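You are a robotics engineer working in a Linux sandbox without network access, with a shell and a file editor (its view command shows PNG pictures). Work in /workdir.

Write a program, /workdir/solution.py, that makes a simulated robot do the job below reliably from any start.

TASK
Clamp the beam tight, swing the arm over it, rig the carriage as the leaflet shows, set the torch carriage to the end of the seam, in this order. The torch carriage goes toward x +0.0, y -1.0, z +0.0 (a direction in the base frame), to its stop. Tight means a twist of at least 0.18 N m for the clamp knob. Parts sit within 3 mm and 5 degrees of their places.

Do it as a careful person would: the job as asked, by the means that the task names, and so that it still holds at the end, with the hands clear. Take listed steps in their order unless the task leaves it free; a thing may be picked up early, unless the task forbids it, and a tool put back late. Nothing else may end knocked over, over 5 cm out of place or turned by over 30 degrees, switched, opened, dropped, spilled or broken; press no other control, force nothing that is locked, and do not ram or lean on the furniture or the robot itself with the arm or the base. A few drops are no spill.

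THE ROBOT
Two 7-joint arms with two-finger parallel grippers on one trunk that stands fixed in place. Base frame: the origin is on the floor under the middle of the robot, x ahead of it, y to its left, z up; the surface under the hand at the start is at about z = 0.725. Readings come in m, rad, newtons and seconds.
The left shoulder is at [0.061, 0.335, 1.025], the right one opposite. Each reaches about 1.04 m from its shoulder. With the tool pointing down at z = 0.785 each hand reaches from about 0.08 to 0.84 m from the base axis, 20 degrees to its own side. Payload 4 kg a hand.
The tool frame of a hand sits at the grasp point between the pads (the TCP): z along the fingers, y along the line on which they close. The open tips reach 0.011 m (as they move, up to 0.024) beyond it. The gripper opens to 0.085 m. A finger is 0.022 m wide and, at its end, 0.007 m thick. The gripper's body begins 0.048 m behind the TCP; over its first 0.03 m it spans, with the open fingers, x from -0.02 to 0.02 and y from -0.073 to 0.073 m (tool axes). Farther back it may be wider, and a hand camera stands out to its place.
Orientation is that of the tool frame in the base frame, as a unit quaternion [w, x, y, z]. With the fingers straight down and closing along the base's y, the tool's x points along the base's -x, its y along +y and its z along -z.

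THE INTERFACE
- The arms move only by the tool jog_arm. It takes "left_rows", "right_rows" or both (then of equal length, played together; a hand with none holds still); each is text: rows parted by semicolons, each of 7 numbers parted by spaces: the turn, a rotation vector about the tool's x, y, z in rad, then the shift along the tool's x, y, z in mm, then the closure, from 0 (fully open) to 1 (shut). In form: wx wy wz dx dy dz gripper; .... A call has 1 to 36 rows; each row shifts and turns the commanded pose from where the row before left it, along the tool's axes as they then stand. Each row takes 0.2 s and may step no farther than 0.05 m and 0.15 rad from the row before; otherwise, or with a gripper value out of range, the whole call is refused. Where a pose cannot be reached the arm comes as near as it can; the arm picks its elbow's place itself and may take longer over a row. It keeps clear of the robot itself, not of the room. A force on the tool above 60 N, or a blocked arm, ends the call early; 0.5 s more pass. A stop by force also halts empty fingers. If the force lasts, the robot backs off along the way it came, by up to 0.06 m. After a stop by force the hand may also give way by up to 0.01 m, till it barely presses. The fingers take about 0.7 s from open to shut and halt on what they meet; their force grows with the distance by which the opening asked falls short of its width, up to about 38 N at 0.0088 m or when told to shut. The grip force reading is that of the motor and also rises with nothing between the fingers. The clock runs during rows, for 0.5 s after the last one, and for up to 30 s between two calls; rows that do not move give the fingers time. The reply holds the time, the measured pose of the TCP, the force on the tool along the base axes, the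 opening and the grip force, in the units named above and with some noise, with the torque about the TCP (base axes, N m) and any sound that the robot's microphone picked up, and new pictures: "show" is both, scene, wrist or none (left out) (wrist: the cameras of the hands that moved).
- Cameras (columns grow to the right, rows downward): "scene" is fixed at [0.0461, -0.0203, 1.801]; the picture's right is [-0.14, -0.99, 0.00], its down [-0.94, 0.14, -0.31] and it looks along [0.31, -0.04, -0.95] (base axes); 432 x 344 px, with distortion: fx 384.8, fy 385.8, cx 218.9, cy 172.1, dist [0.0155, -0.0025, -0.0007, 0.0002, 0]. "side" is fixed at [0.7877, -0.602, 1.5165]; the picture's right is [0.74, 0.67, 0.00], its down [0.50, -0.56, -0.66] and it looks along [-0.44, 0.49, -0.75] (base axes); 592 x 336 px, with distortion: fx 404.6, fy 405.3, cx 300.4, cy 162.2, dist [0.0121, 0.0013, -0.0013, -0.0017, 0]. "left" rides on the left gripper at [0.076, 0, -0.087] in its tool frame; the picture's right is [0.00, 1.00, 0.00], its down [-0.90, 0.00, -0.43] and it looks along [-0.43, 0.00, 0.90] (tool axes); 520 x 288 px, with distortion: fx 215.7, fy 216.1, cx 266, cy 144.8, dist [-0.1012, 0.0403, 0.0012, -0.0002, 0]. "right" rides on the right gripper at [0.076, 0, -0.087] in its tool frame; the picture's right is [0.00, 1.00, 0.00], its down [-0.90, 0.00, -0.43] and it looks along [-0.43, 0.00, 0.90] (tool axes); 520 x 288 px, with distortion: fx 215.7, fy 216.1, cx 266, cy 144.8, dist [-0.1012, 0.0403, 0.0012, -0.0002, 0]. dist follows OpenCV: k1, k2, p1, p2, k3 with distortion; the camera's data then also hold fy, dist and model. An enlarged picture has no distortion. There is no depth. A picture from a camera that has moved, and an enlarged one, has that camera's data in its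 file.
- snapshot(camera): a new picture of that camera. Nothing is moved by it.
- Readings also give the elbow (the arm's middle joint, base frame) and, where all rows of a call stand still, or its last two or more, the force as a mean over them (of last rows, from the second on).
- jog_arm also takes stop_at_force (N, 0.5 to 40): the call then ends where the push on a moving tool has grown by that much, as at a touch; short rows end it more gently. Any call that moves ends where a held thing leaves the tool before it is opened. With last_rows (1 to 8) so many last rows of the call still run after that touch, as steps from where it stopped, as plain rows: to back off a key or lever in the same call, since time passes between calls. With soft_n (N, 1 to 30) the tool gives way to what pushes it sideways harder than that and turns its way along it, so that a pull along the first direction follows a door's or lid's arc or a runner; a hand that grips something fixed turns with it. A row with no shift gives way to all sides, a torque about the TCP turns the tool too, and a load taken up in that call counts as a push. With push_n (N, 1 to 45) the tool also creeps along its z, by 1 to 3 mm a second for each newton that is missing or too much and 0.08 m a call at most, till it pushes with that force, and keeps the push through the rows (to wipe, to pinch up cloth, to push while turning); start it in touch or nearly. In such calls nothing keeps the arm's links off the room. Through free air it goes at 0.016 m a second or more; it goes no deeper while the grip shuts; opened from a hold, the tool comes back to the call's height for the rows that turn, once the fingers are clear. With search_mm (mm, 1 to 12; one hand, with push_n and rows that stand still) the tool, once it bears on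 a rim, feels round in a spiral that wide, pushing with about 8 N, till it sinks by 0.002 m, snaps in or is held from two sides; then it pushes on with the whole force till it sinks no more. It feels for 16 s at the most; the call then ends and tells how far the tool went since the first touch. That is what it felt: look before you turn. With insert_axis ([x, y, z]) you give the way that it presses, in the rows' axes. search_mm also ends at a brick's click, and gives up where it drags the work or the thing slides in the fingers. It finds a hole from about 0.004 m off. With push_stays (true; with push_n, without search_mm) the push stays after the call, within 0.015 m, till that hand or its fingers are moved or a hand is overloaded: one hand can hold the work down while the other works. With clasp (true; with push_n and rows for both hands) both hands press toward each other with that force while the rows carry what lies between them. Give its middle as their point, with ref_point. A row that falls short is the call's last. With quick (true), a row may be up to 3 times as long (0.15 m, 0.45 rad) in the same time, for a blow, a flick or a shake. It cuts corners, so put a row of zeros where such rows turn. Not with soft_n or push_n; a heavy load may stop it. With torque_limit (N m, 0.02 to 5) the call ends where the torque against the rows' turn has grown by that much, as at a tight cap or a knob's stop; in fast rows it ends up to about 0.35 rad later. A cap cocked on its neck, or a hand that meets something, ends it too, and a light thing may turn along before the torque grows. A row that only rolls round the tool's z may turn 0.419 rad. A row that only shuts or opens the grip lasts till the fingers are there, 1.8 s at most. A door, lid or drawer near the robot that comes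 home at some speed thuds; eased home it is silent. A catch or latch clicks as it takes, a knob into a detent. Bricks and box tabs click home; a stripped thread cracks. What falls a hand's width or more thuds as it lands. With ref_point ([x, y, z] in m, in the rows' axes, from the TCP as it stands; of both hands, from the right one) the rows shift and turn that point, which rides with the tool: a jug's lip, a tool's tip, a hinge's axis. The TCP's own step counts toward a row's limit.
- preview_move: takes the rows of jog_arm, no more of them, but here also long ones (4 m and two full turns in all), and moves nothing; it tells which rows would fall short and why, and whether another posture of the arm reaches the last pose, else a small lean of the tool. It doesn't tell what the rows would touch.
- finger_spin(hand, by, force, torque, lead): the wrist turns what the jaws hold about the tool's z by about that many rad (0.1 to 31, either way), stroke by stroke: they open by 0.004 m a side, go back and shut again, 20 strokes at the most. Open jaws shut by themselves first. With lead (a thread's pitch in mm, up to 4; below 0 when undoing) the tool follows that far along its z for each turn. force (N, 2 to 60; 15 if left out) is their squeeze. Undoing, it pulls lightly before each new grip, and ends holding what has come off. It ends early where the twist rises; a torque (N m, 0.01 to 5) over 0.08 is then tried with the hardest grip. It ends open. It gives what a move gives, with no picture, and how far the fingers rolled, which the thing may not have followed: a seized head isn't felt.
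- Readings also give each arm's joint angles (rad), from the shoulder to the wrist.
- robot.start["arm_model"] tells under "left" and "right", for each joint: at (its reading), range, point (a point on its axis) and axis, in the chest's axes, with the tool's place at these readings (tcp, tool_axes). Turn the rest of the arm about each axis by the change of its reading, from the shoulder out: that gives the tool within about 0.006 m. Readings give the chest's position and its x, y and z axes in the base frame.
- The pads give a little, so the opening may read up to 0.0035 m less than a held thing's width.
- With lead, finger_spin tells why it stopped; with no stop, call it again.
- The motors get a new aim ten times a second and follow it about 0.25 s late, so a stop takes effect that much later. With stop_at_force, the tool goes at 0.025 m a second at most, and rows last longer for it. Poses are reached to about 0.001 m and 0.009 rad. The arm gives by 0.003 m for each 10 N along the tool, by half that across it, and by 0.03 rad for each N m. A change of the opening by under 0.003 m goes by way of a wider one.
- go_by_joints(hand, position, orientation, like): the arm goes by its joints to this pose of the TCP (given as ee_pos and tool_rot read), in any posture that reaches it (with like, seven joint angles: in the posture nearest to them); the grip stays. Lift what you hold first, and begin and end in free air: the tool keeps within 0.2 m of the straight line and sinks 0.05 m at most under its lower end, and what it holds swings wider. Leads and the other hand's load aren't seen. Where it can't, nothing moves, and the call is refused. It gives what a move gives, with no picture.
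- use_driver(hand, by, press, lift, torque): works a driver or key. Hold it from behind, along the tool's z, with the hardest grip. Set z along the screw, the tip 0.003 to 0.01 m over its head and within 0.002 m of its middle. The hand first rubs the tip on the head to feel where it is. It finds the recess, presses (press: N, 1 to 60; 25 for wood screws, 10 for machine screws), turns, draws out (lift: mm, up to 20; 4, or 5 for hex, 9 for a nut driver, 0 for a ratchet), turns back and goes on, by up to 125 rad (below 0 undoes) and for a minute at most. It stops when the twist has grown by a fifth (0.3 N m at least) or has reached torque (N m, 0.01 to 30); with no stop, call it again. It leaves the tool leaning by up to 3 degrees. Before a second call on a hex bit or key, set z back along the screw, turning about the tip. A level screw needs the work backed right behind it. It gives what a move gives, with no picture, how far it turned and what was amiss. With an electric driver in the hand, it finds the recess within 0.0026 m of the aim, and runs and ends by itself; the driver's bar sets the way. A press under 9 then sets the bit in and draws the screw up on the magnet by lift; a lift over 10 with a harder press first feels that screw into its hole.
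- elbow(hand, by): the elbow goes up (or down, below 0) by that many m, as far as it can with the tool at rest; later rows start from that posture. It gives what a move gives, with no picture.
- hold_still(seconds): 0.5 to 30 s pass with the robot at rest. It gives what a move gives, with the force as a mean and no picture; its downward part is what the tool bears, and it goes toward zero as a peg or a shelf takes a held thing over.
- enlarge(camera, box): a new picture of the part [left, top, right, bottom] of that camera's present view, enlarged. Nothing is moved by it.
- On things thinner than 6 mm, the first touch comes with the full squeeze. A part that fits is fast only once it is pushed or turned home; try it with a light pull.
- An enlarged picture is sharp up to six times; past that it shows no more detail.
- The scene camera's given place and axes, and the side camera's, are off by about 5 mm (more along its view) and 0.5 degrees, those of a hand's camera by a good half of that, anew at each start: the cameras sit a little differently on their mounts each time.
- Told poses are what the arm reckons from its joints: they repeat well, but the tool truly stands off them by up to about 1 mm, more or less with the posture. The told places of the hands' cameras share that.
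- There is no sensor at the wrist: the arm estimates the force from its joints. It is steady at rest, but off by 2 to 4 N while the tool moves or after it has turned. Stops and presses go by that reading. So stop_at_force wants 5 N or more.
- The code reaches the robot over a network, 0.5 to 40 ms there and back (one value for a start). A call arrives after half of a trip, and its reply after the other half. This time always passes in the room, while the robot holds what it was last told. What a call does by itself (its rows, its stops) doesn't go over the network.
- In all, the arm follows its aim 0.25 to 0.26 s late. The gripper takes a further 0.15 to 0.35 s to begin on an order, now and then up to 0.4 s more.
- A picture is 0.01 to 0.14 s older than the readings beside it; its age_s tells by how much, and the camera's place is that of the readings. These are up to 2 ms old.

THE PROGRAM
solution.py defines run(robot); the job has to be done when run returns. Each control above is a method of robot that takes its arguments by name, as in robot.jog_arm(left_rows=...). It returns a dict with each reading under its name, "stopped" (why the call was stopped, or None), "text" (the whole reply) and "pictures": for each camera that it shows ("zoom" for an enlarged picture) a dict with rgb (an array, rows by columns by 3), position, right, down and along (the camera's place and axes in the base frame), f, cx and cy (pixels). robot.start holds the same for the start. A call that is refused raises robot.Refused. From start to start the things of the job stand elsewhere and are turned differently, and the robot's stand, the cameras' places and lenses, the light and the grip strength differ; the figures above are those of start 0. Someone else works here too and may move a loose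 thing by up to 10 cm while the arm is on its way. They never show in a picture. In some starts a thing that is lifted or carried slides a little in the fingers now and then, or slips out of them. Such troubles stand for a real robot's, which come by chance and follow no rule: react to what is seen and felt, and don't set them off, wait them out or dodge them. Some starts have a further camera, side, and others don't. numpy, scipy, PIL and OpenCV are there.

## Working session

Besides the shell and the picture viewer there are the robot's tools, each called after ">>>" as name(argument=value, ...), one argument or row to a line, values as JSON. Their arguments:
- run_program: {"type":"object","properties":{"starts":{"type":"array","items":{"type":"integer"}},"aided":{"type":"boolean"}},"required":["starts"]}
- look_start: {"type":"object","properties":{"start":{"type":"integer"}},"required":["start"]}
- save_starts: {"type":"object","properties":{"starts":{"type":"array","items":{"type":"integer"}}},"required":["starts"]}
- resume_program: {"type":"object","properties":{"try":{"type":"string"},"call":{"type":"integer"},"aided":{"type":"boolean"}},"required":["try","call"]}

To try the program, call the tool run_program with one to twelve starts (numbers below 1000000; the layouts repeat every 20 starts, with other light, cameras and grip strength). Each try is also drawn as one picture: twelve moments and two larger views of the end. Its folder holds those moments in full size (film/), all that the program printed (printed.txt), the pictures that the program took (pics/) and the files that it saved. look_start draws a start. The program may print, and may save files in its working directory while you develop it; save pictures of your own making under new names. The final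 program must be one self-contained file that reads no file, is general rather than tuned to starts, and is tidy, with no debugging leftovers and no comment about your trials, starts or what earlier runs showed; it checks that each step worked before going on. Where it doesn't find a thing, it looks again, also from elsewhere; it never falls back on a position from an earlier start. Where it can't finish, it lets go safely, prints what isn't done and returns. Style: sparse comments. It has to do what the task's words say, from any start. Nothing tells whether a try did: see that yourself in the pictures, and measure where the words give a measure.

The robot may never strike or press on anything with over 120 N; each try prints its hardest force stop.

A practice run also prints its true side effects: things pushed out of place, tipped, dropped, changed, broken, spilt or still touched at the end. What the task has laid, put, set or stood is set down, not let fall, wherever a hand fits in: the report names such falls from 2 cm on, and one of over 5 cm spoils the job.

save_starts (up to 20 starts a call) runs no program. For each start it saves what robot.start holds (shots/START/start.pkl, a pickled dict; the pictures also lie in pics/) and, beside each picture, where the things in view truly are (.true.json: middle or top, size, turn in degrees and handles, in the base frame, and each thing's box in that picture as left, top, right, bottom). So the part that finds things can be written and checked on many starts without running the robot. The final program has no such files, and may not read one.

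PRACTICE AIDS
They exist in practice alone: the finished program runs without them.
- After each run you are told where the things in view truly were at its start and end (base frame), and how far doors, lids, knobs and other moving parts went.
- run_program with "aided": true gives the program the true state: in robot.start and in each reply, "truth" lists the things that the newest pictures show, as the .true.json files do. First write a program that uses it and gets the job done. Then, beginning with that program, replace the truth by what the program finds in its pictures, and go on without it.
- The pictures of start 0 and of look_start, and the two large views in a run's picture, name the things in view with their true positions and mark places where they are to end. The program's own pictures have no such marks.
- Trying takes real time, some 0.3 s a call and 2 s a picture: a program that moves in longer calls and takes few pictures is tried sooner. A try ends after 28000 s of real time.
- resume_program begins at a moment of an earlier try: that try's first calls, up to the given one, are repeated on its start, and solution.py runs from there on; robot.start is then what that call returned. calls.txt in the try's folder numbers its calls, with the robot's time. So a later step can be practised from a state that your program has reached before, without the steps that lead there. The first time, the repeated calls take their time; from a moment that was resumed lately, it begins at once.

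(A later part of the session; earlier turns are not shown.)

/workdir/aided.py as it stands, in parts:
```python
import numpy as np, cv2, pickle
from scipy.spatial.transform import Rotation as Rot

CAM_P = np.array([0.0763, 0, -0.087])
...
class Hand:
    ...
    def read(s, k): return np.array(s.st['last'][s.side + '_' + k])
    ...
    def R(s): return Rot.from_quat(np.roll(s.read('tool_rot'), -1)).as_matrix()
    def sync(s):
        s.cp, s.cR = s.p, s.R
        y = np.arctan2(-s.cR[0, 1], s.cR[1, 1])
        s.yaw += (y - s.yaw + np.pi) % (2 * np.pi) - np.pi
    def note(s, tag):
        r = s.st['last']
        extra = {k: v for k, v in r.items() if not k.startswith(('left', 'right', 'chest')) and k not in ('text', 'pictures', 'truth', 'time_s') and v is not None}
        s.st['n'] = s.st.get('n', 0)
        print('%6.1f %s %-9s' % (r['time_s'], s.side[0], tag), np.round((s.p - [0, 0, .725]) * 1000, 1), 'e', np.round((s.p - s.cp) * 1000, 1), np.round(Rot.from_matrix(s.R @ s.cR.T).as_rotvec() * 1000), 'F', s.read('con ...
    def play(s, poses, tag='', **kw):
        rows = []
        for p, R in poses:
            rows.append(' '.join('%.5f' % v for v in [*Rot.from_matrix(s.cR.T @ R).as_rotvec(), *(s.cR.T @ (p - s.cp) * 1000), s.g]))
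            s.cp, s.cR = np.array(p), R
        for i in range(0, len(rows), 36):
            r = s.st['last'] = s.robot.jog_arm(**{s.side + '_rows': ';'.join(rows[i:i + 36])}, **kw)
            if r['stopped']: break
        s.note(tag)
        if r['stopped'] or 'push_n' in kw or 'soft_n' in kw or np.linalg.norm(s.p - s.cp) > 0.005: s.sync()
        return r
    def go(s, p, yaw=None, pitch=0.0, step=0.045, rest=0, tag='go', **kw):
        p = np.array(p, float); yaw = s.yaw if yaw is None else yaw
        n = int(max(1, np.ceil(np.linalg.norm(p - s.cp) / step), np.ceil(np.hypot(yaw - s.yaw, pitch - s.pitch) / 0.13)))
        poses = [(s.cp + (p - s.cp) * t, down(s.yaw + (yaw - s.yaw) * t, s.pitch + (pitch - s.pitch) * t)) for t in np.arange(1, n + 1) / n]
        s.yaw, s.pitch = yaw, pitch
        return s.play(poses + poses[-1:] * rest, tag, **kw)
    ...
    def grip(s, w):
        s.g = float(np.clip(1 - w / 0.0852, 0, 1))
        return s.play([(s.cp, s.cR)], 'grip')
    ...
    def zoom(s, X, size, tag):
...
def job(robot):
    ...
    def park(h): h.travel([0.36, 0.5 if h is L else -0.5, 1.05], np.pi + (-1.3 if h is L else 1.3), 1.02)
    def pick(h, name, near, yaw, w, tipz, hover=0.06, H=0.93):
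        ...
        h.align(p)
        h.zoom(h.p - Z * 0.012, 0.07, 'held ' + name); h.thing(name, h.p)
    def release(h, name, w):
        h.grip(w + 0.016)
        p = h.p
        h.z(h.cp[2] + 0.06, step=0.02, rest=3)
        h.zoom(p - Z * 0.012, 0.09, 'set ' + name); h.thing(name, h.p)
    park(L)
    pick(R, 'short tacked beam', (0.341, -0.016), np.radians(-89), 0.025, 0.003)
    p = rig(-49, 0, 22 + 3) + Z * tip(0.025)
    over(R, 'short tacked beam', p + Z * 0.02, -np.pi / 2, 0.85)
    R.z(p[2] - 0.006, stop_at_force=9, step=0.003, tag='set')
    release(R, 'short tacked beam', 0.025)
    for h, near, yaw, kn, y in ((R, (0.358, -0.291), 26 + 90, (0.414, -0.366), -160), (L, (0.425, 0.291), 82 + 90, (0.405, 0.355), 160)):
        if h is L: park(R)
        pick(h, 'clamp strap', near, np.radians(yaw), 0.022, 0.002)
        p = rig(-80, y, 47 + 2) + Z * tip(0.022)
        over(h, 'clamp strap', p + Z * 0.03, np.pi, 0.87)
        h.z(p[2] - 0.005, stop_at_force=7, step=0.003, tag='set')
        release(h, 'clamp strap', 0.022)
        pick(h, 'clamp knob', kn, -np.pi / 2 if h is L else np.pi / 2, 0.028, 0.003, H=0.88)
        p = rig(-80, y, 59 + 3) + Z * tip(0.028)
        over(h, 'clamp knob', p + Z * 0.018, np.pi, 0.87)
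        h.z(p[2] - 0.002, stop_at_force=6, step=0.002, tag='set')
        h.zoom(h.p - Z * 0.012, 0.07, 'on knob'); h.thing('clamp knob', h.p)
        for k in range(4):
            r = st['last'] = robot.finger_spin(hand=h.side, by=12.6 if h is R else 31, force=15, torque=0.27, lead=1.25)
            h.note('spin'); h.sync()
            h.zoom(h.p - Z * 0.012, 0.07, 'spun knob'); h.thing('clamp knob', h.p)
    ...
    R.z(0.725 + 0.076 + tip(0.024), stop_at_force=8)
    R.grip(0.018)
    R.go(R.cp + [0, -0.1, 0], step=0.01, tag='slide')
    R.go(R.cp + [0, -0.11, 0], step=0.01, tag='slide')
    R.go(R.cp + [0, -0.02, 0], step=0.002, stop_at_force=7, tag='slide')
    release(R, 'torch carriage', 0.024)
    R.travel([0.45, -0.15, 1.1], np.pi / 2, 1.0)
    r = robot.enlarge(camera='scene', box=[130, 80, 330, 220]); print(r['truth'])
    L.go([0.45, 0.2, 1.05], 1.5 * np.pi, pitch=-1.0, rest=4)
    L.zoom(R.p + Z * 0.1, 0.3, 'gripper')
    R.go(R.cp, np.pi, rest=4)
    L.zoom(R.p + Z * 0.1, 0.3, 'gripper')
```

```bash
cd /workdir; grep -v -E " (go|align) " runs/006_start6/printed.txt | cut -c1-330 | head -150
```

```text
   truth {'name': 'short tacked beam', 'centre': [0.341, -0.016, 0.737], 'yaw': -89.0, 'tilt': 0, 'foot_top_z': [0.725, 0.75]} [-0.4  0.6 75.4]
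  15.8 r down      [340.4 -16.2  26.5] e [-0.6 -0.2 -0.6] [-0.  3. -3.] F [-0.9 -0.1 -0.5] w 0.0492 0.0 j7 0.122 
  17.6 r grip      [340.9 -16.3  27.4] e [-0.1 -0.3  0.3] [-0.  3. -3.] F [-0.3  0.6  0.5] w 0.0252 36.5 j7 0.122 
   truth {'name': 'short tacked beam', 'centre': [0.342, -0.016, 0.767], 'yaw': -89.0, 'tilt': 0, 'foot_top_z': [0.754, 0.78]} [ 0.3  0.4 14.8]
   truth {'name': 'short tacked beam', 'centre': [0.459, 0.032, 0.772], 'yaw': -93.0, 'tilt': 56, 'foot_top_z': [0.748, 0.796]} [31.3 10.  35.6]
  26.7 r set       [448.7   1.5  81.1] e [-2.3  1.5 38. ] [ 1. -7.  1.] F [-2.6 -2.8  5.6] w 0.0 0.2 j7 0.398 {'stopped': "stopped in row 3 (right hand): the force on the tool changed by as much as was asked; the commanded pose now lies on the row's line, as far along as the tool got", 'stops so far': '1, the hardest at 75 N', '
  28.4 r grip      [449.9   1.8  81.8] e [1.2 0.3 0.7] [-1. -1. -3.] F [-1.3 -2.2  2.8] w 0.0425 0.4 j7 0.398 {'stops so far': '1, the hardest at 75 N'}
   truth {'name': 'short tacked beam', 'centre': [0.458, 0.032, 0.772], 'yaw': -93.0, 'tilt': 47, 'foot_top_z': [0.747, 0.796]} [30.4  6.7 93.5]
   truth {'name': 'clamp strap', 'centre': [0.358, -0.291, 0.731], 'yaw': 26.0, 'tilt': 0, 'foot_top_z': [0.725, 0.737]} [-0.2  1.7 79. ]
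  43.6 r down      [ 358.  -291.2   26.4] e [-0.  -0.2  0.1] [ 4. -0.  4.] F [-1.7 -0.2  0.8] w 0.0463 0.1 j7 -1.288 {'stops so far': '1, the hardest at 75 N'}
  45.4 r grip      [ 358.1 -291.1   26.5] e [ 0.1 -0.1  0.2] [ 4. -0.  4.] F [-1.7 -0.3  0.8] w 0.0221 37.2 j7 -1.288 {'stops so far': '1, the hardest at 75 N'}
   truth {'name': 'clamp strap', 'centre': [0.358, -0.292, 0.761], 'yaw': 26.0, 'tilt': 0, 'foot_top_z': [0.755, 0.767]} [ 0.5 -0.  20.7]
   truth {'name': 'clamp strap', 'centre': [0.42, -0.16, 0.808], 'yaw': 90.0, 'tilt': 0, 'foot_top_z': [0.802, 0.814]} [ 0.4  0.  21. ]
  55.1 r set       [ 420.3 -160.1   73.5] e [ 0.3 -0.1  5.2] [-0.  2. -4.] F [ 1.7 -0.2  0.9] w 0.0221 36.5 j7 -0.752 {'stopped': "stopped in row 12 (right hand): the force on the tool changed by as much as was asked; the commanded pose now lies on the row's line, as far along as the tool got", 'stops so far': '1, the hardest at
  56.2 r grip      [ 420.3 -160.1   73.5] e [0. 0. 0.] [0. 0. 0.] F [ 1.5 -0.3  0.6] w 0.0384 0.1 j7 -0.752 {'stops so far': '1, the hardest at 75 N'}
   truth {'name': 'clamp strap', 'centre': [0.42, -0.16, 0.776], 'yaw': 90.0, 'tilt': 8, 'foot_top_z': [0.765, 0.786]} [ 0.8  0.  82.9]
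   truth {'name': 'clamp knob', 'centre': [0.414, -0.366, 0.733], 'yaw': 152.0, 'tilt': 0, 'foot_top_z': [0.725, 0.742]} [-0.3  0.2 78.6]
  70.4 r down      [ 415.7 -366.5   67.8] e [-0.1  0.  40.9] [ 3. -8.  0.] F [-0.8  1.3  2.8] w 0.0523 0.1 j7 -1.405 {'stopped': "stopped in row 1 (right hand): the force on the tool changed by as much as was asked; the commanded pose now lies on the row's line, as far along as the tool got", 'stops so far': '2, the hardest at 7
  71.9 r grip      [ 414.9 -366.7   67.2] e [-0.8 -0.2 -0.6] [1. 7. 0.] F [-0.6  1.1 -0.1] w 0.0 29.1 j7 -1.405 {'stops so far': '2, the hardest at 75 N'}
   truth {'name': 'clamp knob', 'centre': [0.414, -0.366, 0.733], 'yaw': 152.0, 'tilt': 0, 'foot_top_z': [0.725, 0.742]} [-0.5  0.9 48.6]
   truth {'name': 'clamp knob', 'centre': [0.414, -0.366, 0.733], 'yaw': 152.0, 'tilt': 0, 'foot_top_z': [0.725, 0.742]} [ -3.8 206.2  95.1]
  84.2 r set       [ 419.1 -159.7   95.5] e [-0.9  0.3 11.6] [ 2. 14.  0.] F [ 0.  -0.5  1. ] w 0.0 29.2 j7 -0.705 {'stopped': "stopped in row 7 (right hand): the force on the tool changed by as much as was asked; the commanded pose now lies on the row's line, as far along as the tool got", 'stops so far': '2, the hardest at 75 
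   truth {'name': 'clamp knob', 'centre': [0.414, -0.366, 0.733], 'yaw': 152.0, 'tilt': 0, 'foot_top_z': [0.725, 0.742]} [ -3.8 206.5  87.2]
  86.2 r spin      [ 419.2 -159.7   95.5] e [0.1 0.  0. ] [ 2. -2. -0.] F [-0.4 -0.3  0.5] w 0.0 29.5 j7 -0.705 {'stopped': 'the jaws are shut, and hold nothing', 'stops so far': '2, the hardest at 75 N', 'fingers rolled': 0.0, 'strokes': 0}
   truth {'name': 'clamp knob', 'centre': [0.414, -0.366, 0.733], 'yaw': 152.0, 'tilt': 0, 'foot_top_z': [0.725, 0.742]} [ -4.1 206.7  86.8]
time_s: 86.2
left_ee_pos: [0.3603, 0.4996, 1.0508]
left_tool_rot: [0.001, 0.796, -0.606, -0.002]
left_contact_force: [1.8, -1.8, 1.6]
left_mean force: [1.68, -1.75, 1.6]
left_torque: [0.67, 0.38, 0.04]
left_grip_width: 0.0852
left_grip_force: 0.1
left_joint angles: [-0.347, 0.098, 0.187, 1.742, -0.016, 1.306, 1.84]
left_elbow: [0.0978, 0.3498, 1.4429]
right_ee_pos: [0.4198, -0.1602, 0.8206]
right_tool_rot: [-0.002, 1.0, 0.0, -0.006]
right_contact_force: [-0.4, -0.3, 0.5]
right_mean force: [-0.07, -0.35, 0.47]
right_torque: [0.01, 0.03, 0.12]
right_grip_width: 0.0
right_grip_force: 29.5
right_joint angles: [0.194, 0.574, -0.335, 1.965, 0.283, 0.658, -0.705]
right_elbow: [0.2842, -0.2921, 1.3791]
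chest position: [-0.0001, 0.0, 1.0248]
chest axes: [[1.0, 0.0, 0.0], [0.0, 1.0, 0.0], [0.0, 0.0, 1.0]]
stops so far: 2, the hardest at 75 N
fingers rolled: 0.0
strokes: 0
stopped: the jaws are shut, and hold nothing
  87.5 r grip      [ 419.3 -159.7   95.6] e [0.1 0.  0.1] [0. 0. 0.] F [-1.5 -0.8  1.8] w 0.0444 0.1 j7 -0.703 {'stops so far': '2, the hardest at 75 N'}
   truth {'name': 'clamp knob', 'centre': [0.414, -0.366, 0.733], 'yaw': 152.0, 'tilt': 0, 'foot_top_z': [0.725, 0.742]} [ -5.1 206.2 147.9]
   truth {'name': 'clamp strap', 'centre': [0.425, 0.291, 0.731], 'yaw': 82.0, 'tilt': 0, 'foot_top_z': [0.725, 0.737]} [ 1.3 -0.6 80.1]
 105.8 l down      [424.7 290.6  26.4] e [-0.3 -0.4  0.1] [ 0.  6. -3.] F [ 1.1 -1.2 -0.6] w 0.0463 0.0 j7 0.168 {'stops so far': '2, the hardest at 75 N'}
 107.1 l grip      [425.  290.7  26.2] e [-0.  -0.3 -0.1] [ 0.  6. -3.] F [ 0.8 -1.7 -0.9] w 0.0221 36.3 j7 0.168 {'stops so far': '2, the hardest at 75 N'}
   truth {'name': 'clamp strap', 'centre': [0.425, 0.292, 0.761], 'yaw': 82.0, 'tilt': 0, 'foot_top_z': [0.755, 0.767]} [ 0.2 -0.9 20. ]
   truth {'name': 'clamp strap', 'centre': [0.42, 0.16, 0.808], 'yaw': 90.0, 'tilt': 0, 'foot_top_z': [0.802, 0.814]} [ 0.1 -0.4 19.8]
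 114.7 l set       [419.9 159.1  86.2] e [-0.1 -0.9 17.9] [ 2.  4. -4.] F [-2.5 -0.7 -0.3] w 0.0221 36.8 j7 -0.337 {'stopped': "stopped in row 8 (left hand): the force on the tool changed by as much as was asked; the commanded pose now lies on the row's line, as far along as the tool got", 'stops so far': '2, the hardest at 75 N
 115.8 l grip      [420.  159.1  86.3] e [0.1 0.  0.1] [0. 0. 0.] F [-1.8 -0.7 -0.6] w 0.0384 0.2 j7 -0.337 {'stops so far': '2, the hardest at 75 N'}
   truth {'name': 'clamp strap', 'centre': [0.42, 0.16, 0.787], 'yaw': 90.0, 'tilt': 8, 'foot_top_z': [0.776, 0.798]} [ 0.6 -0.2 83.7]
   truth {'name': 'clamp knob', 'centre': [0.405, 0.355, 0.733], 'yaw': -42.0, 'tilt': 0, 'foot_top_z': [0.725, 0.742]} [-0.1  1.4 78.9]
 130.1 l down      [405.2 355.2  27.6] e [0.2 0.2 0.7] [-1.  1.  0.] F [1.  1.5 0.4] w 0.0523 0.0 j7 -0.937 {'stops so far': '2, the hardest at 75 N'}
 131.8 l grip      [404.5 355.4  27.2] e [-0.5  0.4  0.3] [-3.  3.  1.] F [ 1.4  0.8 -0.5] w 0.0271 37.0 j7 -0.937 {'stops so far': '2, the hardest at 75 N'}
   truth {'name': 'clamp knob', 'centre': [0.404, 0.355, 0.764], 'yaw': -42.0, 'tilt': 1, 'foot_top_z': [0.755, 0.773]} [ 0.1 -0.4 18.3]
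   truth {'name': 'clamp knob', 'centre': [0.419, 0.161, 0.81], 'yaw': -132.0, 'tilt': 1, 'foot_top_z': [0.801, 0.819]} [-1.3 -0.5 18.6]
 144.3 l set       [420.4 160.2  96.1] e [ 0.4  0.2 12.2] [-2. -2.  8.] F [-0.5 -0.6  0.8] w 0.0271 37.0 j7 -0.361 {'stopped': "stopped in row 6 (left hand): the force on the tool changed by as much as was asked; the commanded pose now lies on the row's line, as far along as the tool got", 'stops so far': '2, the hardest at 75 N
   truth {'name': 'clamp knob', 'centre': [0.419, 0.161, 0.802], 'yaw': -132.0, 'tilt': 1, 'foot_top_z': [0.794, 0.811]} [-1.4 -0.8 19.1]
 209.0 l spin      [419.9 160.5  98. ] e [-0.5  0.3  1.9] [  -3.   11. 2091.] F [-4.   2.4 -7.2] w 0.0408 0.1 j7 2.871 {'stops so far': '2, the hardest at 75 N', 'fingers rolled': 16.755, 'strokes': 6}
   truth {'name': 'clamp knob', 'centre': [0.419, 0.16, 0.802], 'yaw': -22.0, 'tilt': 6, 'foot_top_z': [0.791, 0.812]} [ 0.1 -0.9 21. ]
 268.5 l spin      [420.1 160.2 101.6] e [ 0.2 -0.3  3.6] [-8. -9. -3.] F [-3.   4.6 -7.8] w 0.0415 0.0 j7 2.862 {'stops so far': '2, the hardest at 75 N', 'fingers rolled': 12.566, 'strokes': 5}
   truth {'name': 'clamp knob', 'centre': [0.419, 0.16, 0.801], 'yaw': -21.0, 'tilt': 6, 'foot_top_z': [0.791, 0.812]} [ 0.8 -1.1 25.6]
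 328.8 l spin      [420.2 160.7 103.4] e [0.1 0.5 1.8] [-6.  1. -2.] F [-2.2  4.3 -7.9] w 0.0413 0.0 j7 2.869 {'stops so far': '2, the hardest at 75 N', 'fingers rolled': 12.566, 'strokes': 5}
   truth {'name': 'clamp knob', 'centre': [0.419, 0.16, 0.801], 'yaw': -19.0, 'tilt': 6, 'foot_top_z': [0.791, 0.812]} [ 0.6 -1.3 27.4]
 361.2 l spin      [421.7 162.4 108.8] e [1.5 1.7 5.4] [ -11.   68. 3138.] F [-0.2  0.2  0.1] w 0.0 19.6 j7 0.405 {'stopped': 'the grip shut on nothing', 'stops so far': '2, the hardest at 75 N', 'fingers rolled': 3.142, 'strokes': 2}
   truth {'name': 'clamp knob', 'centre': [0.419, 0.16, 0.801], 'yaw': 163.0, 'tilt': 6, 'foot_top_z': [0.791, 0.811]} [ 0.1  3.2 32.9]
time_s: 361.2
left_ee_pos: [0.4215, 0.1628, 0.8343]
left_tool_rot: [0.01, 0.865, -0.501, 0.006]
left_contact_force: [-0.2, 0.2, 0.1]
left_mean force: [0.37, 0.39, 0.92]
left_torque: [-0.14, 0.09, 0.01]
left_grip_width: 0.0
left_grip_force: 19.6
left_joint angles: [0.18, 0.534, -0.325, 1.972, 0.234, 0.66, 0.405]
left_elbow: [0.27, 0.298, 1.388]
right_ee_pos: [0.3594, -0.4996, 1.0507]
right_tool_rot: [0.001, 0.797, 0.604, 0.0]
right_contact_force: [-1.4, 0.1, -1.0]
right_mean force: [-1.32, 0.16, -0.71]
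right_torque: [-0.05, -0.04, -0.08]
right_grip_width: 0.0444
right_grip_force: 0.0
right_joint angles: [-1.501, 0.281, -1.239, 1.717, 0.276, 1.337, 1.506]
right_elbow: [0.058, -0.441, 1.4309]
chest position: [-0.0001, 0.0, 1.0248]
chest axes: [[1.0, 0.0, 0.0], [0.0, 1.0, 0.0], [0.0, 0.0, 1.0]]
stops so far: 2, the hardest at 75 N
fingers rolled: 3.142
strokes: 2
stopped: the grip shut on nothing
 362.5 l grip      [421.5 162.8 108.2] e [-0.2  0.4 -0.6] [0. 0. 0.] F [-0.1 -0.4  0.3] w 0.0437 0.1 j7 0.405 {'stops so far': '2, the hardest at 75 N'}
   truth {'name': 'clamp knob', 'centre': [0.419, 0.16, 0.801], 'yaw': 164.0, 'tilt': 6, 'foot_top_z': [0.791, 0.811]} [ 0.6  3.5 92.5]
 375.4 l grip      [550.6  47.6 168. ] e [-1.4 -0.5  3.6] [-7.  7.  3.] F [-4.4  5.5 12.9] w 0.0187 1.7 j7 3.042 {'stops so far': '2, the hardest at 75 N'}
Traceback (most recent call last):
  File "solution.py", line 93, in run
    try: job(robot)
         ~~~^^^^^^^
  File "solution.py", line 158, in job
    L.play(poses, 'swing')
    ~~~~~~^^^^^^^^^^^^^^^^
  File "solution.py", line 47, in play
    r = s.st['last'] = s.robot.jog_arm(**{s.side + '_rows': ';'.join(rows[i:i + 36])}, **kw)
                       ~~~~~~~~~~~~~~~^^^^^^^^^^^^^^^^^^^^^^^^^^^^^^^^^^^^^^^^^^^^^^^^^^^^^^
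Refused: row 1 steps farther than a row can; nothing moved
```

```bash
cd /workdir; sed -n '1,26p;52,66p' runs/006_start6/printed.txt | cut -c1-520 | sed "s/{'stops so far': '[^']*'}//"
```

```text
   4.3 l go        [360.6 499.3 325.3] e [ 0.6 -0.7  0.3] [ 1.  4. -1.] F [ 1.6 -2.7  3.7] w 0.0852 0.1 j7 1.84 
   6.5 l go        [360.6 499.4 325.3] e [ 0.6 -0.6  0.3] [ 1.  4. -1.] F [ 1.6 -2.7  3.3] w 0.0852 0.1 j7 1.84 
   9.7 r go        [341.3 -16.4 205.4] e [ 0.3 -0.4  0.4] [-0.  3. -6.] F [-0.2  2.1  0.4] w 0.0492 0.1 j7 0.365 
  11.6 r go        [340.7 -15.6  87.4] e [-0.3  0.4  0.3] [-0.  3. -3.] F [0.4 0.8 0.9] w 0.0492 0.1 j7 0.204 
   truth {'name': 'short tacked beam', 'centre': [0.341, -0.016, 0.737], 'yaw': -89.0, 'tilt': 0, 'foot_top_z': [0.725, 0.75]} [-0.4  0.6 75.4]
  12.7 r go        [340.8 -15.6  87.4] e [-0.2  0.4  0.3] [-0.  3. -3.] F [0.6 0.5 1.3] w 0.0492 0.1 j7 0.204 
  13.8 r align     [341.1 -15.9  87.4] e [-0.2  0.5  0.6] [-0.  3. -3.] F [-0.2  0.7  0.7] w 0.0492 0.1 j7 0.204 
  14.5 r go        [341.8 -16.2  47.1] e [ 0.8 -0.2  0. ] [-1.  4. -3.] F [0.6 1.5 0.3] w 0.0492 0.0 j7 0.152 
  15.8 r down      [340.4 -16.2  26.5] e [-0.6 -0.2 -0.6] [-0.  3. -3.] F [-0.9 -0.1 -0.5] w 0.0492 0.0 j7 0.122 
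  17.6 r grip      [340.9 -16.3  27.4] e [-0.1 -0.3  0.3] [-0.  3. -3.] F [-0.3  0.6  0.5] w 0.0252 36.5 j7 0.122 
  19.5 r go        [341.7 -16.3  56.8] e [ 0.7 -0.3 -0.3] [-1.  4. -2.] F [-2.1  0.6 -4.8] w 0.0252 37.3 j7 0.169 
   truth {'name': 'short tacked beam', 'centre': [0.342, -0.016, 0.767], 'yaw': -89.0, 'tilt': 0, 'foot_top_z': [0.754, 0.78]} [ 0.3  0.4 14.8]
  20.4 r go        [341.3 -16.7 125.3] e [ 0.3 -0.7  0.3] [-1.  4. -2.] F [-0.8  0.6 -5.4] w 0.0252 36.8 j7 0.267 
  21.5 r go        [451.8  -1.  125. ] e [ 0.8 -1.   0. ] [ 3.  6. -3.] F [1.  0.2 1.4] w 0.0187 1.7 j7 0.443 
  22.6 r go        [ 4.52e+02 -2.00e-01  8.39e+01] e [ 1.  -0.2 14.8] [0. 3. 0.] F [ 0.  -1.1  2.9] w 0.0 29.8 j7 0.414 {'stopped': 'stopped in row 3 (right hand): the held thing left the tool; the commanded pose is now the measured one', 'stopped in row 3 (right hand)': 'the held thing left the tool; the commanded pose is now the measured one'}
  23.7 r align     [ 4.525e+02 -3.000e-01  8.290e+01] e [ 1.5 -0.3 13.8] [  1. -10.  -3.] F [-5.8 -6.7 29. ] w 0.0 29.8 j7 0.403 
  24.8 r align     [449.7   1.3  81.2] e [-1.3  1.3 12.1] [  4. -10.   1.] F [-12.3 -11.5  52. ] w 0.0 29.8 j7 0.389 
  25.6 r align     [448.6   0.6  82.4] e [-2.4  0.6 13.3] [-4.  4. -0.] F [-4.9 -2.3  7.4] w 0.0113 0.1 j7 0.393 {'stopped': 'stopped in row 2 (right hand): the force on the tool passed its limit at 75 N (the readings are from after the stop); the commanded pose is now the measured one', 'stops so far': '1, the hardest at 75 N', 'stopped in row 2 (right hand)': 'the force on the tool passed its limit at 75 N (the readings are from after the stop); the commanded pose is now the measured one'}
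   truth {'name': 'short tacked beam', 'centre': [0.459, 0.032, 0.772], 'yaw': -93.0, 'tilt': 56, 'foot_top_z': [0.748, 0.796]} [31.3 10.  35.6]
  26.7 r set       [448.7   1.5  81.1] e [-2.3  1.5 38. ] [ 1. -7.  1.] F [-2.6 -2.8  5.6] w 0.0 0.2 j7 0.398 {'stopped': "stopped in row 3 (right hand): the force on the tool changed by as much as was asked; the commanded pose now lies on the row's line, as far along as the tool got", 'stops so far': '1, the hardest at 75 N', 'stopped in row 3 (right hand)': "the force on the tool changed by as much as was asked; the commanded pose now lies on the row's line, as far along as the tool got"}
  28.4 r grip      [449.9   1.8  81.8] e [1.2 0.3 0.7] [-1. -1. -3.] F [-1.3 -2.2  2.8] w 0.0425 0.4 j7 0.398 
  30.3 r go        [451.3   1.6 140.5] e [ 2.6  0.1 -0.6] [ 0. -0. -3.] F [-0.8 -2.8 -0.2] w 0.0415 0.0 j7 0.461 
   truth {'name': 'short tacked beam', 'centre': [0.458, 0.032, 0.772], 'yaw': -93.0, 'tilt': 47, 'foot_top_z': [0.747, 0.796]} [30.4  6.7 93.5]
  31.7 r go        [451.    0.8 204.1] e [ 2.3 -0.7 -0.9] [ 0. -0. -3.] F [-2.6 -2.1  0.7] w 0.0463 0.0 j7 0.511 
  36.4 r go        [ 359.9 -291.8  204.1] e [ 1.9 -0.8 -0.9] [ 6. -1. -0.] F [-0.2  0.1  0.6] w 0.0463 0.0 j7 -1.248 
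  38.3 r go        [ 359.6 -290.8   85. ] e [ 1.6  0.2 -1.3] [ 4. -0.  4.] F [-0.9 -3.1 -0.5] w 0.0463 0.0 j7 -1.286 
  69.4 r go        [ 415.8 -366.5   68.5] e [ 1.8 -0.5 21.6] [ 4. -4.  7.] F [ 1.5 -0.6  0.3] w 0.0523 0.0 j7 -1.408 {'stopped': 'stopped in row 1 (right hand): the force on the tool passed its limit at 60 N (the readings are from after the stop); the commanded pose is now the measured one', 'stops so far': '2, the hardest at 75 N', 'stopped in row 1 (right hand)': 'the force on the tool passed its limit at 60 N (the readings are from after the stop); the commanded pose is now the measured one'}
  70.4 r down      [ 415.7 -366.5   67.8] e [-0.1  0.  40.9] [ 3. -8.  0.] F [-0.8  1.3  2.8] w 0.0523 0.1 j7 -1.405 {'stopped': "stopped in row 1 (right hand): the force on the tool changed by as much as was asked; the commanded pose now lies on the row's line, as far along as the tool got", 'stops so far': '2, the hardest at 75 N', 'stopped in row 1 (right hand)': "the force on the tool changed by as much as was asked; the commanded pose now lies on the row's line, as far along as the tool got"}
  71.9 r grip      [ 414.9 -366.7   67.2] e [-0.8 -0.2 -0.6] [1. 7. 0.] F [-0.6  1.1 -0.1] w 0.0 29.1 j7 -1.405 
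  73.4 r go        [ 415.3 -366.6   56.5] e [-0.4 -0.1 -0.4] [1. 7. 0.] F [-0.6  1.2  0.2] w 0.0 28.9 j7 -1.405 
   truth {'name': 'clamp knob', 'centre': [0.414, -0.366, 0.733], 'yaw': 152.0, 'tilt': 0, 'foot_top_z': [0.725, 0.742]} [-0.5  0.9 48.6]
  74.3 r go        [ 415.9 -366.4  145.1] e [0.2 0.1 0.1] [1. 4. 0.] F [-0.3  2.2 -1.1] w 0.0 29.3 j7 -1.417 
  77.5 r go        [ 420.  -160.1  144.5] e [-0.  -0.1 -0.5] [ 0. 14.  4.] F [1.7 0.7 0.2] w 0.0 29.1 j7 -0.661 
  79.0 r go        [ 419.5 -159.9  103.4] e [-0.5  0.1 -0.5] [ 2. 12.  0.] F [0.6 0.5 0.6] w 0.0 29.0 j7 -0.698 
  80.1 r align     [ 420.4 -159.8  103.4] e [-0.2  0.3 -1. ] [ 2. 14.  0.] F [-0.9  0.7  0.9] w 0.0 29.1 j7 -0.696 
  81.2 r align     [ 420.4 -160.8  104.6] e [ 0.2 -0.4 -0.2] [ 4. 12.  0.] F [-0.2  1.2  0.7] w 0.0 29.3 j7 -0.693 
  82.3 r align     [ 419.2 -160.   103.4] e [-0.7 -0.4 -0.7] [ 2. 14.  0.] F [ 0.5  1.7 -1.1] w 0.0 28.9 j7 -0.698 
   truth {'name': 'clamp knob', 'centre': [0.414, -0.366, 0.733], 'yaw': 152.0, 'tilt': 0, 'foot_top_z': [0.725, 0.742]} [ -3.8 206.2  95.1]
  84.2 r set       [ 419.1 -159.7   95.5] e [-0.9  0.3 11.6] [ 2. 14.  0.] F [ 0.  -0.5  1. ] w 0.0 29.2 j7 -0.705 {'stopped': "stopped in row 7 (right hand): the force on the tool changed by as much as was asked; the commanded pose now lies on the row's line, as far along as the tool got", 'stops so far': '2, the hardest at 75 N', 'stopped in row 7 (right hand)': "the force on the tool changed by as much as was asked; the commanded pose now lies on the row's line, as far along as the tool got"}
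   truth {'name': 'clamp knob', 'centre': [0.414, -0.366, 0.733], 'yaw': 152.0, 'tilt': 0, 'foot_top_z': [0.725, 0.742]} [ -3.8 206.5  87.2]
  86.2 r spin      [ 419.2 -159.7   95.5] e [0.1 0.  0. ] [ 2. -2. -0.] F [-0.4 -0.3  0.5] w 0.0 29.5 j7 -0.705 {'stopped': 'the jaws are shut, and hold nothing', 'stops so far': '2, the hardest at 75 N', 'fingers rolled': 0.0, 'strokes': 0}
```

View /workdir/runs/006_start6/film.png

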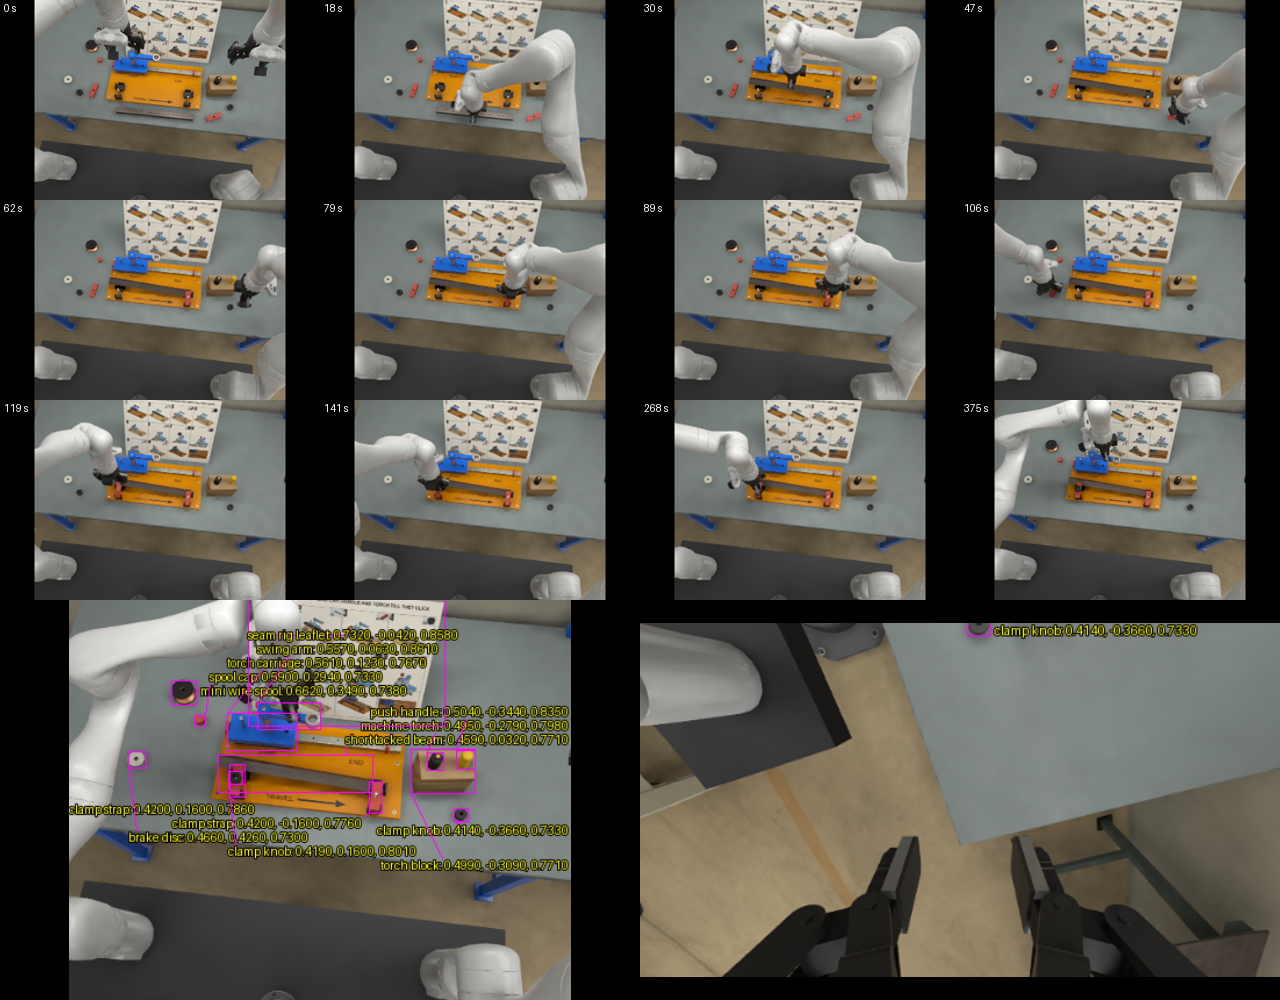

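```bash
cd /workdir; python3 - <<'E'
s=open('aided.py').read()
s=s.replace("""        s.yaw += (y - s.yaw + np.pi) % (2 * np.pi) - np.pi
""","""        d = s.p - s.read('elbow')
        ref = np.arctan2(d[1], d[0]) + np.pi + s.read('joint angles')[6] * (-1 if s.side == 'left' else 1)
        s.yaw = ref + (y - ref + np.pi) % (2 * np.pi) - np.pi
""")
s=s.replace("if not k.startswith(('left', 'right', 'chest'))","if not k.startswith(('left', 'right', 'chest', 'stops', 'stopped in'))")
s=s.replace("        if r['stopped'] or 'push_n'","        if r['stopped'] and ('left the tool' in r['stopped'] or 'limit' in r['stopped']): raise RuntimeError(r['stopped'])\n        if r['stopped'] or 'push_n'")
s=s.replace("-np.pi / 2 if h is L else np.pi / 2, 0.028","-np.pi / 2 if h is L else -0.7, 0.028")
s=s.replace("    park(L)\n    pick(R, 'short","""    R.g = 0.0
    R.go([0.45, -0.25, 1.0], 1.5 * np.pi)
    L.go([0.45, 0.15, 1.08], 1.5 * np.pi)
    L.go([0.45, 0.10, 1.0], 1.5 * np.pi, pitch=-1.57, rest=4)
    L.zoom(R.p + Z * 0.09, 0.26, 'gripper')
    R.go(R.cp, np.pi, rest=4)
    L.zoom(R.p + Z * 0.09, 0.26, 'gripper')
    R.g = 0.5
    R.go(R.cp, np.pi / 2, rest=4)
    L.zoom(R.p + Z * 0.09, 0.26, 'gripper')
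    R.grip(0.022)
    L.zoom(R.p + Z * 0.03, 0.14, 'gripper')
    L.go([0.45, 0.2, 1.08], 1.5 * np.pi)
    park(L)
    pick(R, 'short""")
s=s[:s.index("    L.go([0.45, 0.2, 1.05], 1.5 * np.pi, pitch")]
s=s.replace("import numpy as np, cv2, pickle\n","import numpy as np, cv2, pickle\nnp.set_printoptions(suppress=True)\n")
open('aided.py','w').write(s)
E
cp aided.py solution.py; cat > lg.sh <<'E'
#!/bin/bash
sed -e "s/; the commanded pose [a-z ',]*//; s/the force on the tool changed by as much as was asked/TOUCH/; s/stopped in row//; s/'foot_top_z'//; s/'name': //; s/'centre': //; s/'stopped': //" "$@"
E
chmod +x lg.sh
```

```text
(no output)
```

>>> run_program(
  starts=[26],
  aided=true,
)

```text
start 26: the program crashed; ended at 185 s after 110 calls; force stops 0; side effects: none; picture: runs/007_start26/film.png
truly, at the start (base frame, m): short tacked beam middle [0.341, -0.016, 0.737], turned -89.0 degrees; clamp strap middle [0.425, 0.291, 0.731], turned 82.0 degrees; clamp strap middle [0.358, -0.291, 0.731], turned 26.0 degrees; brake disc middle [0.466, 0.426, 0.73], turned -80.0 degrees; mini wire spool middle [0.662, 0.349, 0.738], turned 42.0 degrees; clamp knob middle [0.405, 0.355, 0.733], turned -42.0 degrees; clamp knob middle [0.414, -0.366, 0.733], turned 152.0 degrees; machine torch middle [0.495, -0.279, 0.798], turned -82.0 degrees; push handle middle [0.504, -0.344, 0.835], turned -82.0 degrees; spool cap middle [0.59, 0.294, 0.733], turned 19.0 degrees; torch carriage middle [0.561, 0.125, 0.767], slid to 0.0 (shut 0.0, open 0.22); torch block middle [0.499, -0.309, 0.771], turned -82.0 degrees; swing arm middle [0.561, 0.065, 0.861], turned to 0.0 degrees (shut 0.0, open 90.0); seam rig leaflet middle [0.732, -0.042, 0.858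], turned -90.0 degrees
truly, at the end (base frame, m): 
truly, parts that move: torch carriage slides from 0 (shut) to 220 (open) mm: 0 at the start, 0 to 0 on the way, 0 at the end; swing arm turns from 0 (shut) to 90 (open) degrees: 0 at the start, 0 to 0 on the way, 0 at the end
'clamp strap', 'centre': [0.424, 0.291, 0.761], 'yaw': 82.0, 'tilt': 0, 'foot_top_z': [0.755, 0.767]} [-0.4  0.3 20.3]
 166.4 l go        [424.6 290.7 145.3] e [-0.4 -0.3  0.3] [4. 2. 2.] F [ 0.7 -0.4 -0.5] w 0.022 29.7 j7 0.271 
 167.7 l go        [419.9 159.4 144.3] e [-0.1 -0.6 -0.7] [ 6.  4. -4.] F [ 0.6  0.3 -0.9] w 0.022 30.1 j7 -0.175 
 169.2 l go        [420.  160.5 102.9] e [ 0.   0.5 -0.4] [ 6.  2. -2.] F [ 0.3  0.  -0.2] w 0.022 30.3 j7 -0.127 
 170.3 l align     [420.3 159.7 103.1] e [ 0.3  0.3 -0.6] [ 6.  2. -2.] F [ 0.6 -0.2 -1. ] w 0.022 29.0 j7 -0.129 
 171.5 l align     [420.3 159.7 103.1] e [ 0.6  0.  -0.8] [ 6.  2. -2.] F [ 0.9  0.  -0.8] w 0.022 29.2 j7 -0.129 
 172.6 l align     [419.1 160.3 103.7] e [-0.3  0.4 -0.5] [ 6.  2. -2.] F [-0.6 -0.8 -1.6] w 0.022 29.7 j7 -0.129 
   truth None None
 175.7 l set       [419.5 160.3  73.3] e [-0.5  0.3  5. ] [ 4.  4. -2.] F [1.6 1.  1.9] w 0.022 30.0 j7 -0.098 {'stopped': "stopped in row 12 (left hand): the force on the tool changed by as much as was asked; the commanded pose now lies on the row's line, as far along as the tool got"}
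 176.8 l grip      [419.5 160.3  73.3] e [0. 0. 0.] [0. 0. 0.] F [1.8 0.8 2. ] w 0.0384 0.1 j7 -0.098 
 178.7 l go        [419.1 160.2 133.5] e [-0.4 -0.1  0.2] [-2. -6.  0.] F [0.4 0.  0.7] w 0.0384 0.2 j7 -0.166 
   truth {'name': 'clamp strap', 'centre': [0.419, 0.16, 0.778], 'yaw': 90.0, 'tilt': 0, 'foot_top_z': [0.772, 0.784]} [-0.6  0.1 80.5]
 180.0 l go        [419.5 160.4 155.1] e [0.  0.1 0.1] [-2. -6.  0.] F [1.3 0.  1.5] w 0.0524 0.0 j7 -0.192 
 183.1 l go        [403.9 355.1 155.6] e [-1.1  0.1  0.6] [ 1. -7.  7.] F [ 0.8 -1.2  1. ] w 0.0524 0.1 j7 -1.005 
 184.8 l go        [403.7 355.2  86.9] e [-1.3  0.2 -0. ] [ 4. -7.  3.] F [ 0.7 -2.   1. ] w 0.0524 0.0 j7 -0.827 
   truth None None
Traceback (most recent call last):
  File "solution.py", line 97, in run
    try: job(robot)
         ~~~^^^^^^^
  File "solution.py", line 157, in job
    pick(h, 'clamp knob', kn, -np.pi / 2 if h is L else -0.7, 0.028, 0.003, H=0.88)
    ~~~~^^^^^^^^^^^^^^^^^^^^^^^^^^^^^^^^^^^^^^^^^^^^^^^^^^^^^^^^^^^^^^^^^^^^^^^^^^^
  File "solution.py", line 114, in pick
    p[:2] = t['centre'][:2]
            ~^^^^^^^^^^
TypeError: 'NoneType' object is not subscriptable
```

```bash
cd /workdir; ./lg.sh runs/007_start26/printed.txt | grep -v -E " (go|align|down) |^(left|right|chest)" | cut -c1-260 | head -120
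```

```text
  24.6 r grip      [ 449.9 -250.9  274. ] e [-0.1 -0.9 -1. ] [1. 1. 6.] F [ 3.  -1.6  0.7] w 0.0216 0.0 j7 -1.855 
   truth {'short tacked beam', [0.341, -0.016, 0.737], 'yaw': -89.0, 'tilt': 0, : [0.725, 0.75]} [ 0.4  0.9 74.4]
  50.1 r grip      [340.9 -15.6  27.4] e [-0.1  0.4  0.3] [-1.  1. -0.] F [-1.   0.6 -0.6] w 0.0252 29.8 j7 -0.079 
   truth {'short tacked beam', [0.342, -0.016, 0.768], 'yaw': -89.0, 'tilt': 0, : [0.755, 0.78]} [-0.2  0.8 14.5]
   truth {'short tacked beam', [0.452, 0.0, 0.779], 'yaw': -90.0, 'tilt': 0, : [0.767, 0.792]} [-0.4  0.8 15.1]
  62.4 r set       [450.2   0.2  49.6] e [-0.8  0.2  6.5] [-1. -1.  3.] F [-2.   1.1 -3.2] w 0.0248 29.7 j7 0.213 {" 9 (right hand): TOUCH"}
  64.2 r grip      [450.5   0.2  48.4] e [ 0.3  0.  -1.2] [0. 0. 0.] F [-0.1  0.   0.2] w 0.0404 0.1 j7 0.213 
   truth {'short tacked beam', [0.451, 0.0, 0.759], 'yaw': -90.0, 'tilt': 0, : [0.747, 0.772]} [-0.1 -0.4 74.3]
   truth {'clamp strap', [0.358, -0.291, 0.731], 'yaw': 26.0, 'tilt': 0, : [0.725, 0.737]} [-0.1  0.6 78.8]
  80.2 r grip      [ 357.7 -291.3   26.5] e [-0.3 -0.3  0.2] [ 2. -1.  2.] F [1.  0.8 0.1] w 0.022 30.0 j7 -1.616 
   truth {'clamp strap', [0.359, -0.29, 0.761], 'yaw': 26.0, 'tilt': 0, : [0.755, 0.767]} [-0.4 -1.7 20.6]
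   truth {'clamp strap', [0.422, -0.159, 0.808], 'yaw': 90.0, 'tilt': 0, : [0.801, 0.814]} [ 1.7 -1.1 19.8]
  91.6 r set       [ 420.4 -159.9   97.2] e [ 0.4  0.1 28.9] [ 2. -2.  0.] F [-0.9  0.9  3.8] w 0.022 29.7 j7 -0.951 {" 4 (right hand): TOUCH"}
  93.0 r grip      [ 420.4 -159.9   97.2] e [0. 0. 0.] [0. 0. 0.] F [-1.1  1.1  3. ] w 0.0384 0.1 j7 -0.951 
   truth {'clamp strap', [0.42, -0.16, 0.778], 'yaw': 89.0, 'tilt': 0, : [0.772, 0.784]} [ -0.2   0.2 104.7]
   truth {'clamp knob', [0.414, -0.366, 0.733], 'yaw': 152.0, 'tilt': 0, : [0.725, 0.742]} [-0.2  0.1 80. ]
 107.3 r grip      [ 414.7 -366.3   27.3] e [ 0.7 -0.3  0.4] [ 3.  1. -4.] F [ 0.7  2.6 -0.1] w 0.0272 30.0 j7 1.335 
   truth {'clamp knob', [0.414, -0.364, 0.763], 'yaw': 153.0, 'tilt': 0, : [0.754, 0.771]} [ 1.4  1.3 18.7]
   truth {'clamp knob', [0.422, -0.159, 0.809], 'yaw': 14.0, 'tilt': 0, : [0.801, 0.818]} [ 1.8 -1.  19.3]
 118.7 r set       [ 420.6 -159.7   98.5] e [ 0.6  0.3 14.6] [2. 6. 4.] F [-1.8  0.   0.7] w 0.0272 29.3 j7 -0.925 {" 6 (right hand): TOUCH"}
   truth {'clamp knob', [0.422, -0.158, 0.804], 'yaw': 14.0, 'tilt': 0, : [0.796, 0.813]} [ 1.5 -1.7 19.5]
 142.6 r spin      [ 419.9 -159.2   95.6] e [-0.7  0.5 -2.9] [  -9.    0. -186.] F [-0.6 -1.5  0.4] w 0.0 20.0 j7 -0.614 {'the grip shut on nothing', 'heard': 'thud', 'fingers rolled': 3.316, 'strokes': 2}
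   truth {'clamp knob', [0.19, 0.047, 0.054], 'yaw': -95.0, 'tilt': 180, : [0.046, 0.063]} [-259.3 -166.1  767. ]
time_s: 142.6
heard: thud
fingers rolled: 3.316
strokes: 2
stopped: the grip shut on nothing
 144.0 r grip      [ 420.  -159.2   95.6] e [0.1 0.  0. ] [0. 0. 0.] F [-1.1 -2.4  0.6] w 0.0444 0.2 j7 -0.614 
   truth {'clamp knob', [0.19, 0.047, 0.054], 'yaw': -95.0, 'tilt': 180, : [0.046, 0.063]} [-265.3 -166.3  824.7]
   truth {'clamp strap', [0.425, 0.291, 0.731], 'yaw': 82.0, 'tilt': 0, : [0.725, 0.737]} [ 1.8  0.8 79.4]
 163.6 l grip      [424.7 291.2  26.5] e [-0.3  0.2  0.2] [6. 4. 2.] F [1.1 0.3 1.6] w 0.022 29.9 j7 0.431 
   truth {'clamp strap', [0.424, 0.291, 0.761], 'yaw': 82.0, 'tilt': 0, : [0.755, 0.767]} [-0.4  0.3 20.3]
   truth None None
 175.7 l set       [419.5 160.3  73.3] e [-0.5  0.3  5. ] [ 4.  4. -2.] F [1.6 1.  1.9] w 0.022 30.0 j7 -0.098 {" 12 (left hand): TOUCH"}
 176.8 l grip      [419.5 160.3  73.3] e [0. 0. 0.] [0. 0. 0.] F [1.8 0.8 2. ] w 0.0384 0.1 j7 -0.098 
   truth {'clamp strap', [0.419, 0.16, 0.778], 'yaw': 90.0, 'tilt': 0, : [0.772, 0.784]} [-0.6  0.1 80.5]
   truth None None
Traceback (most recent call last):
  File "solution.py", line 97, in run
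    try: job(robot)
         ~~~^^^^^^^
  File "solution.py", line 157, in job
    pick(h, 'clamp knob', kn, -np.pi / 2 if h is L else -0.7, 0.028, 0.003, H=0.88)
    ~~~~^^^^^^^^^^^^^^^^^^^^^^^^^^^^^^^^^^^^^^^^^^^^^^^^^^^^^^^^^^^^^^^^^^^^^^^^^^^
  File "solution.py", line 114, in pick
    p[:2] = t['centre'][:2]
            ~^^^^^^^^^^
TypeError: 'NoneType' object is not subscriptable
```

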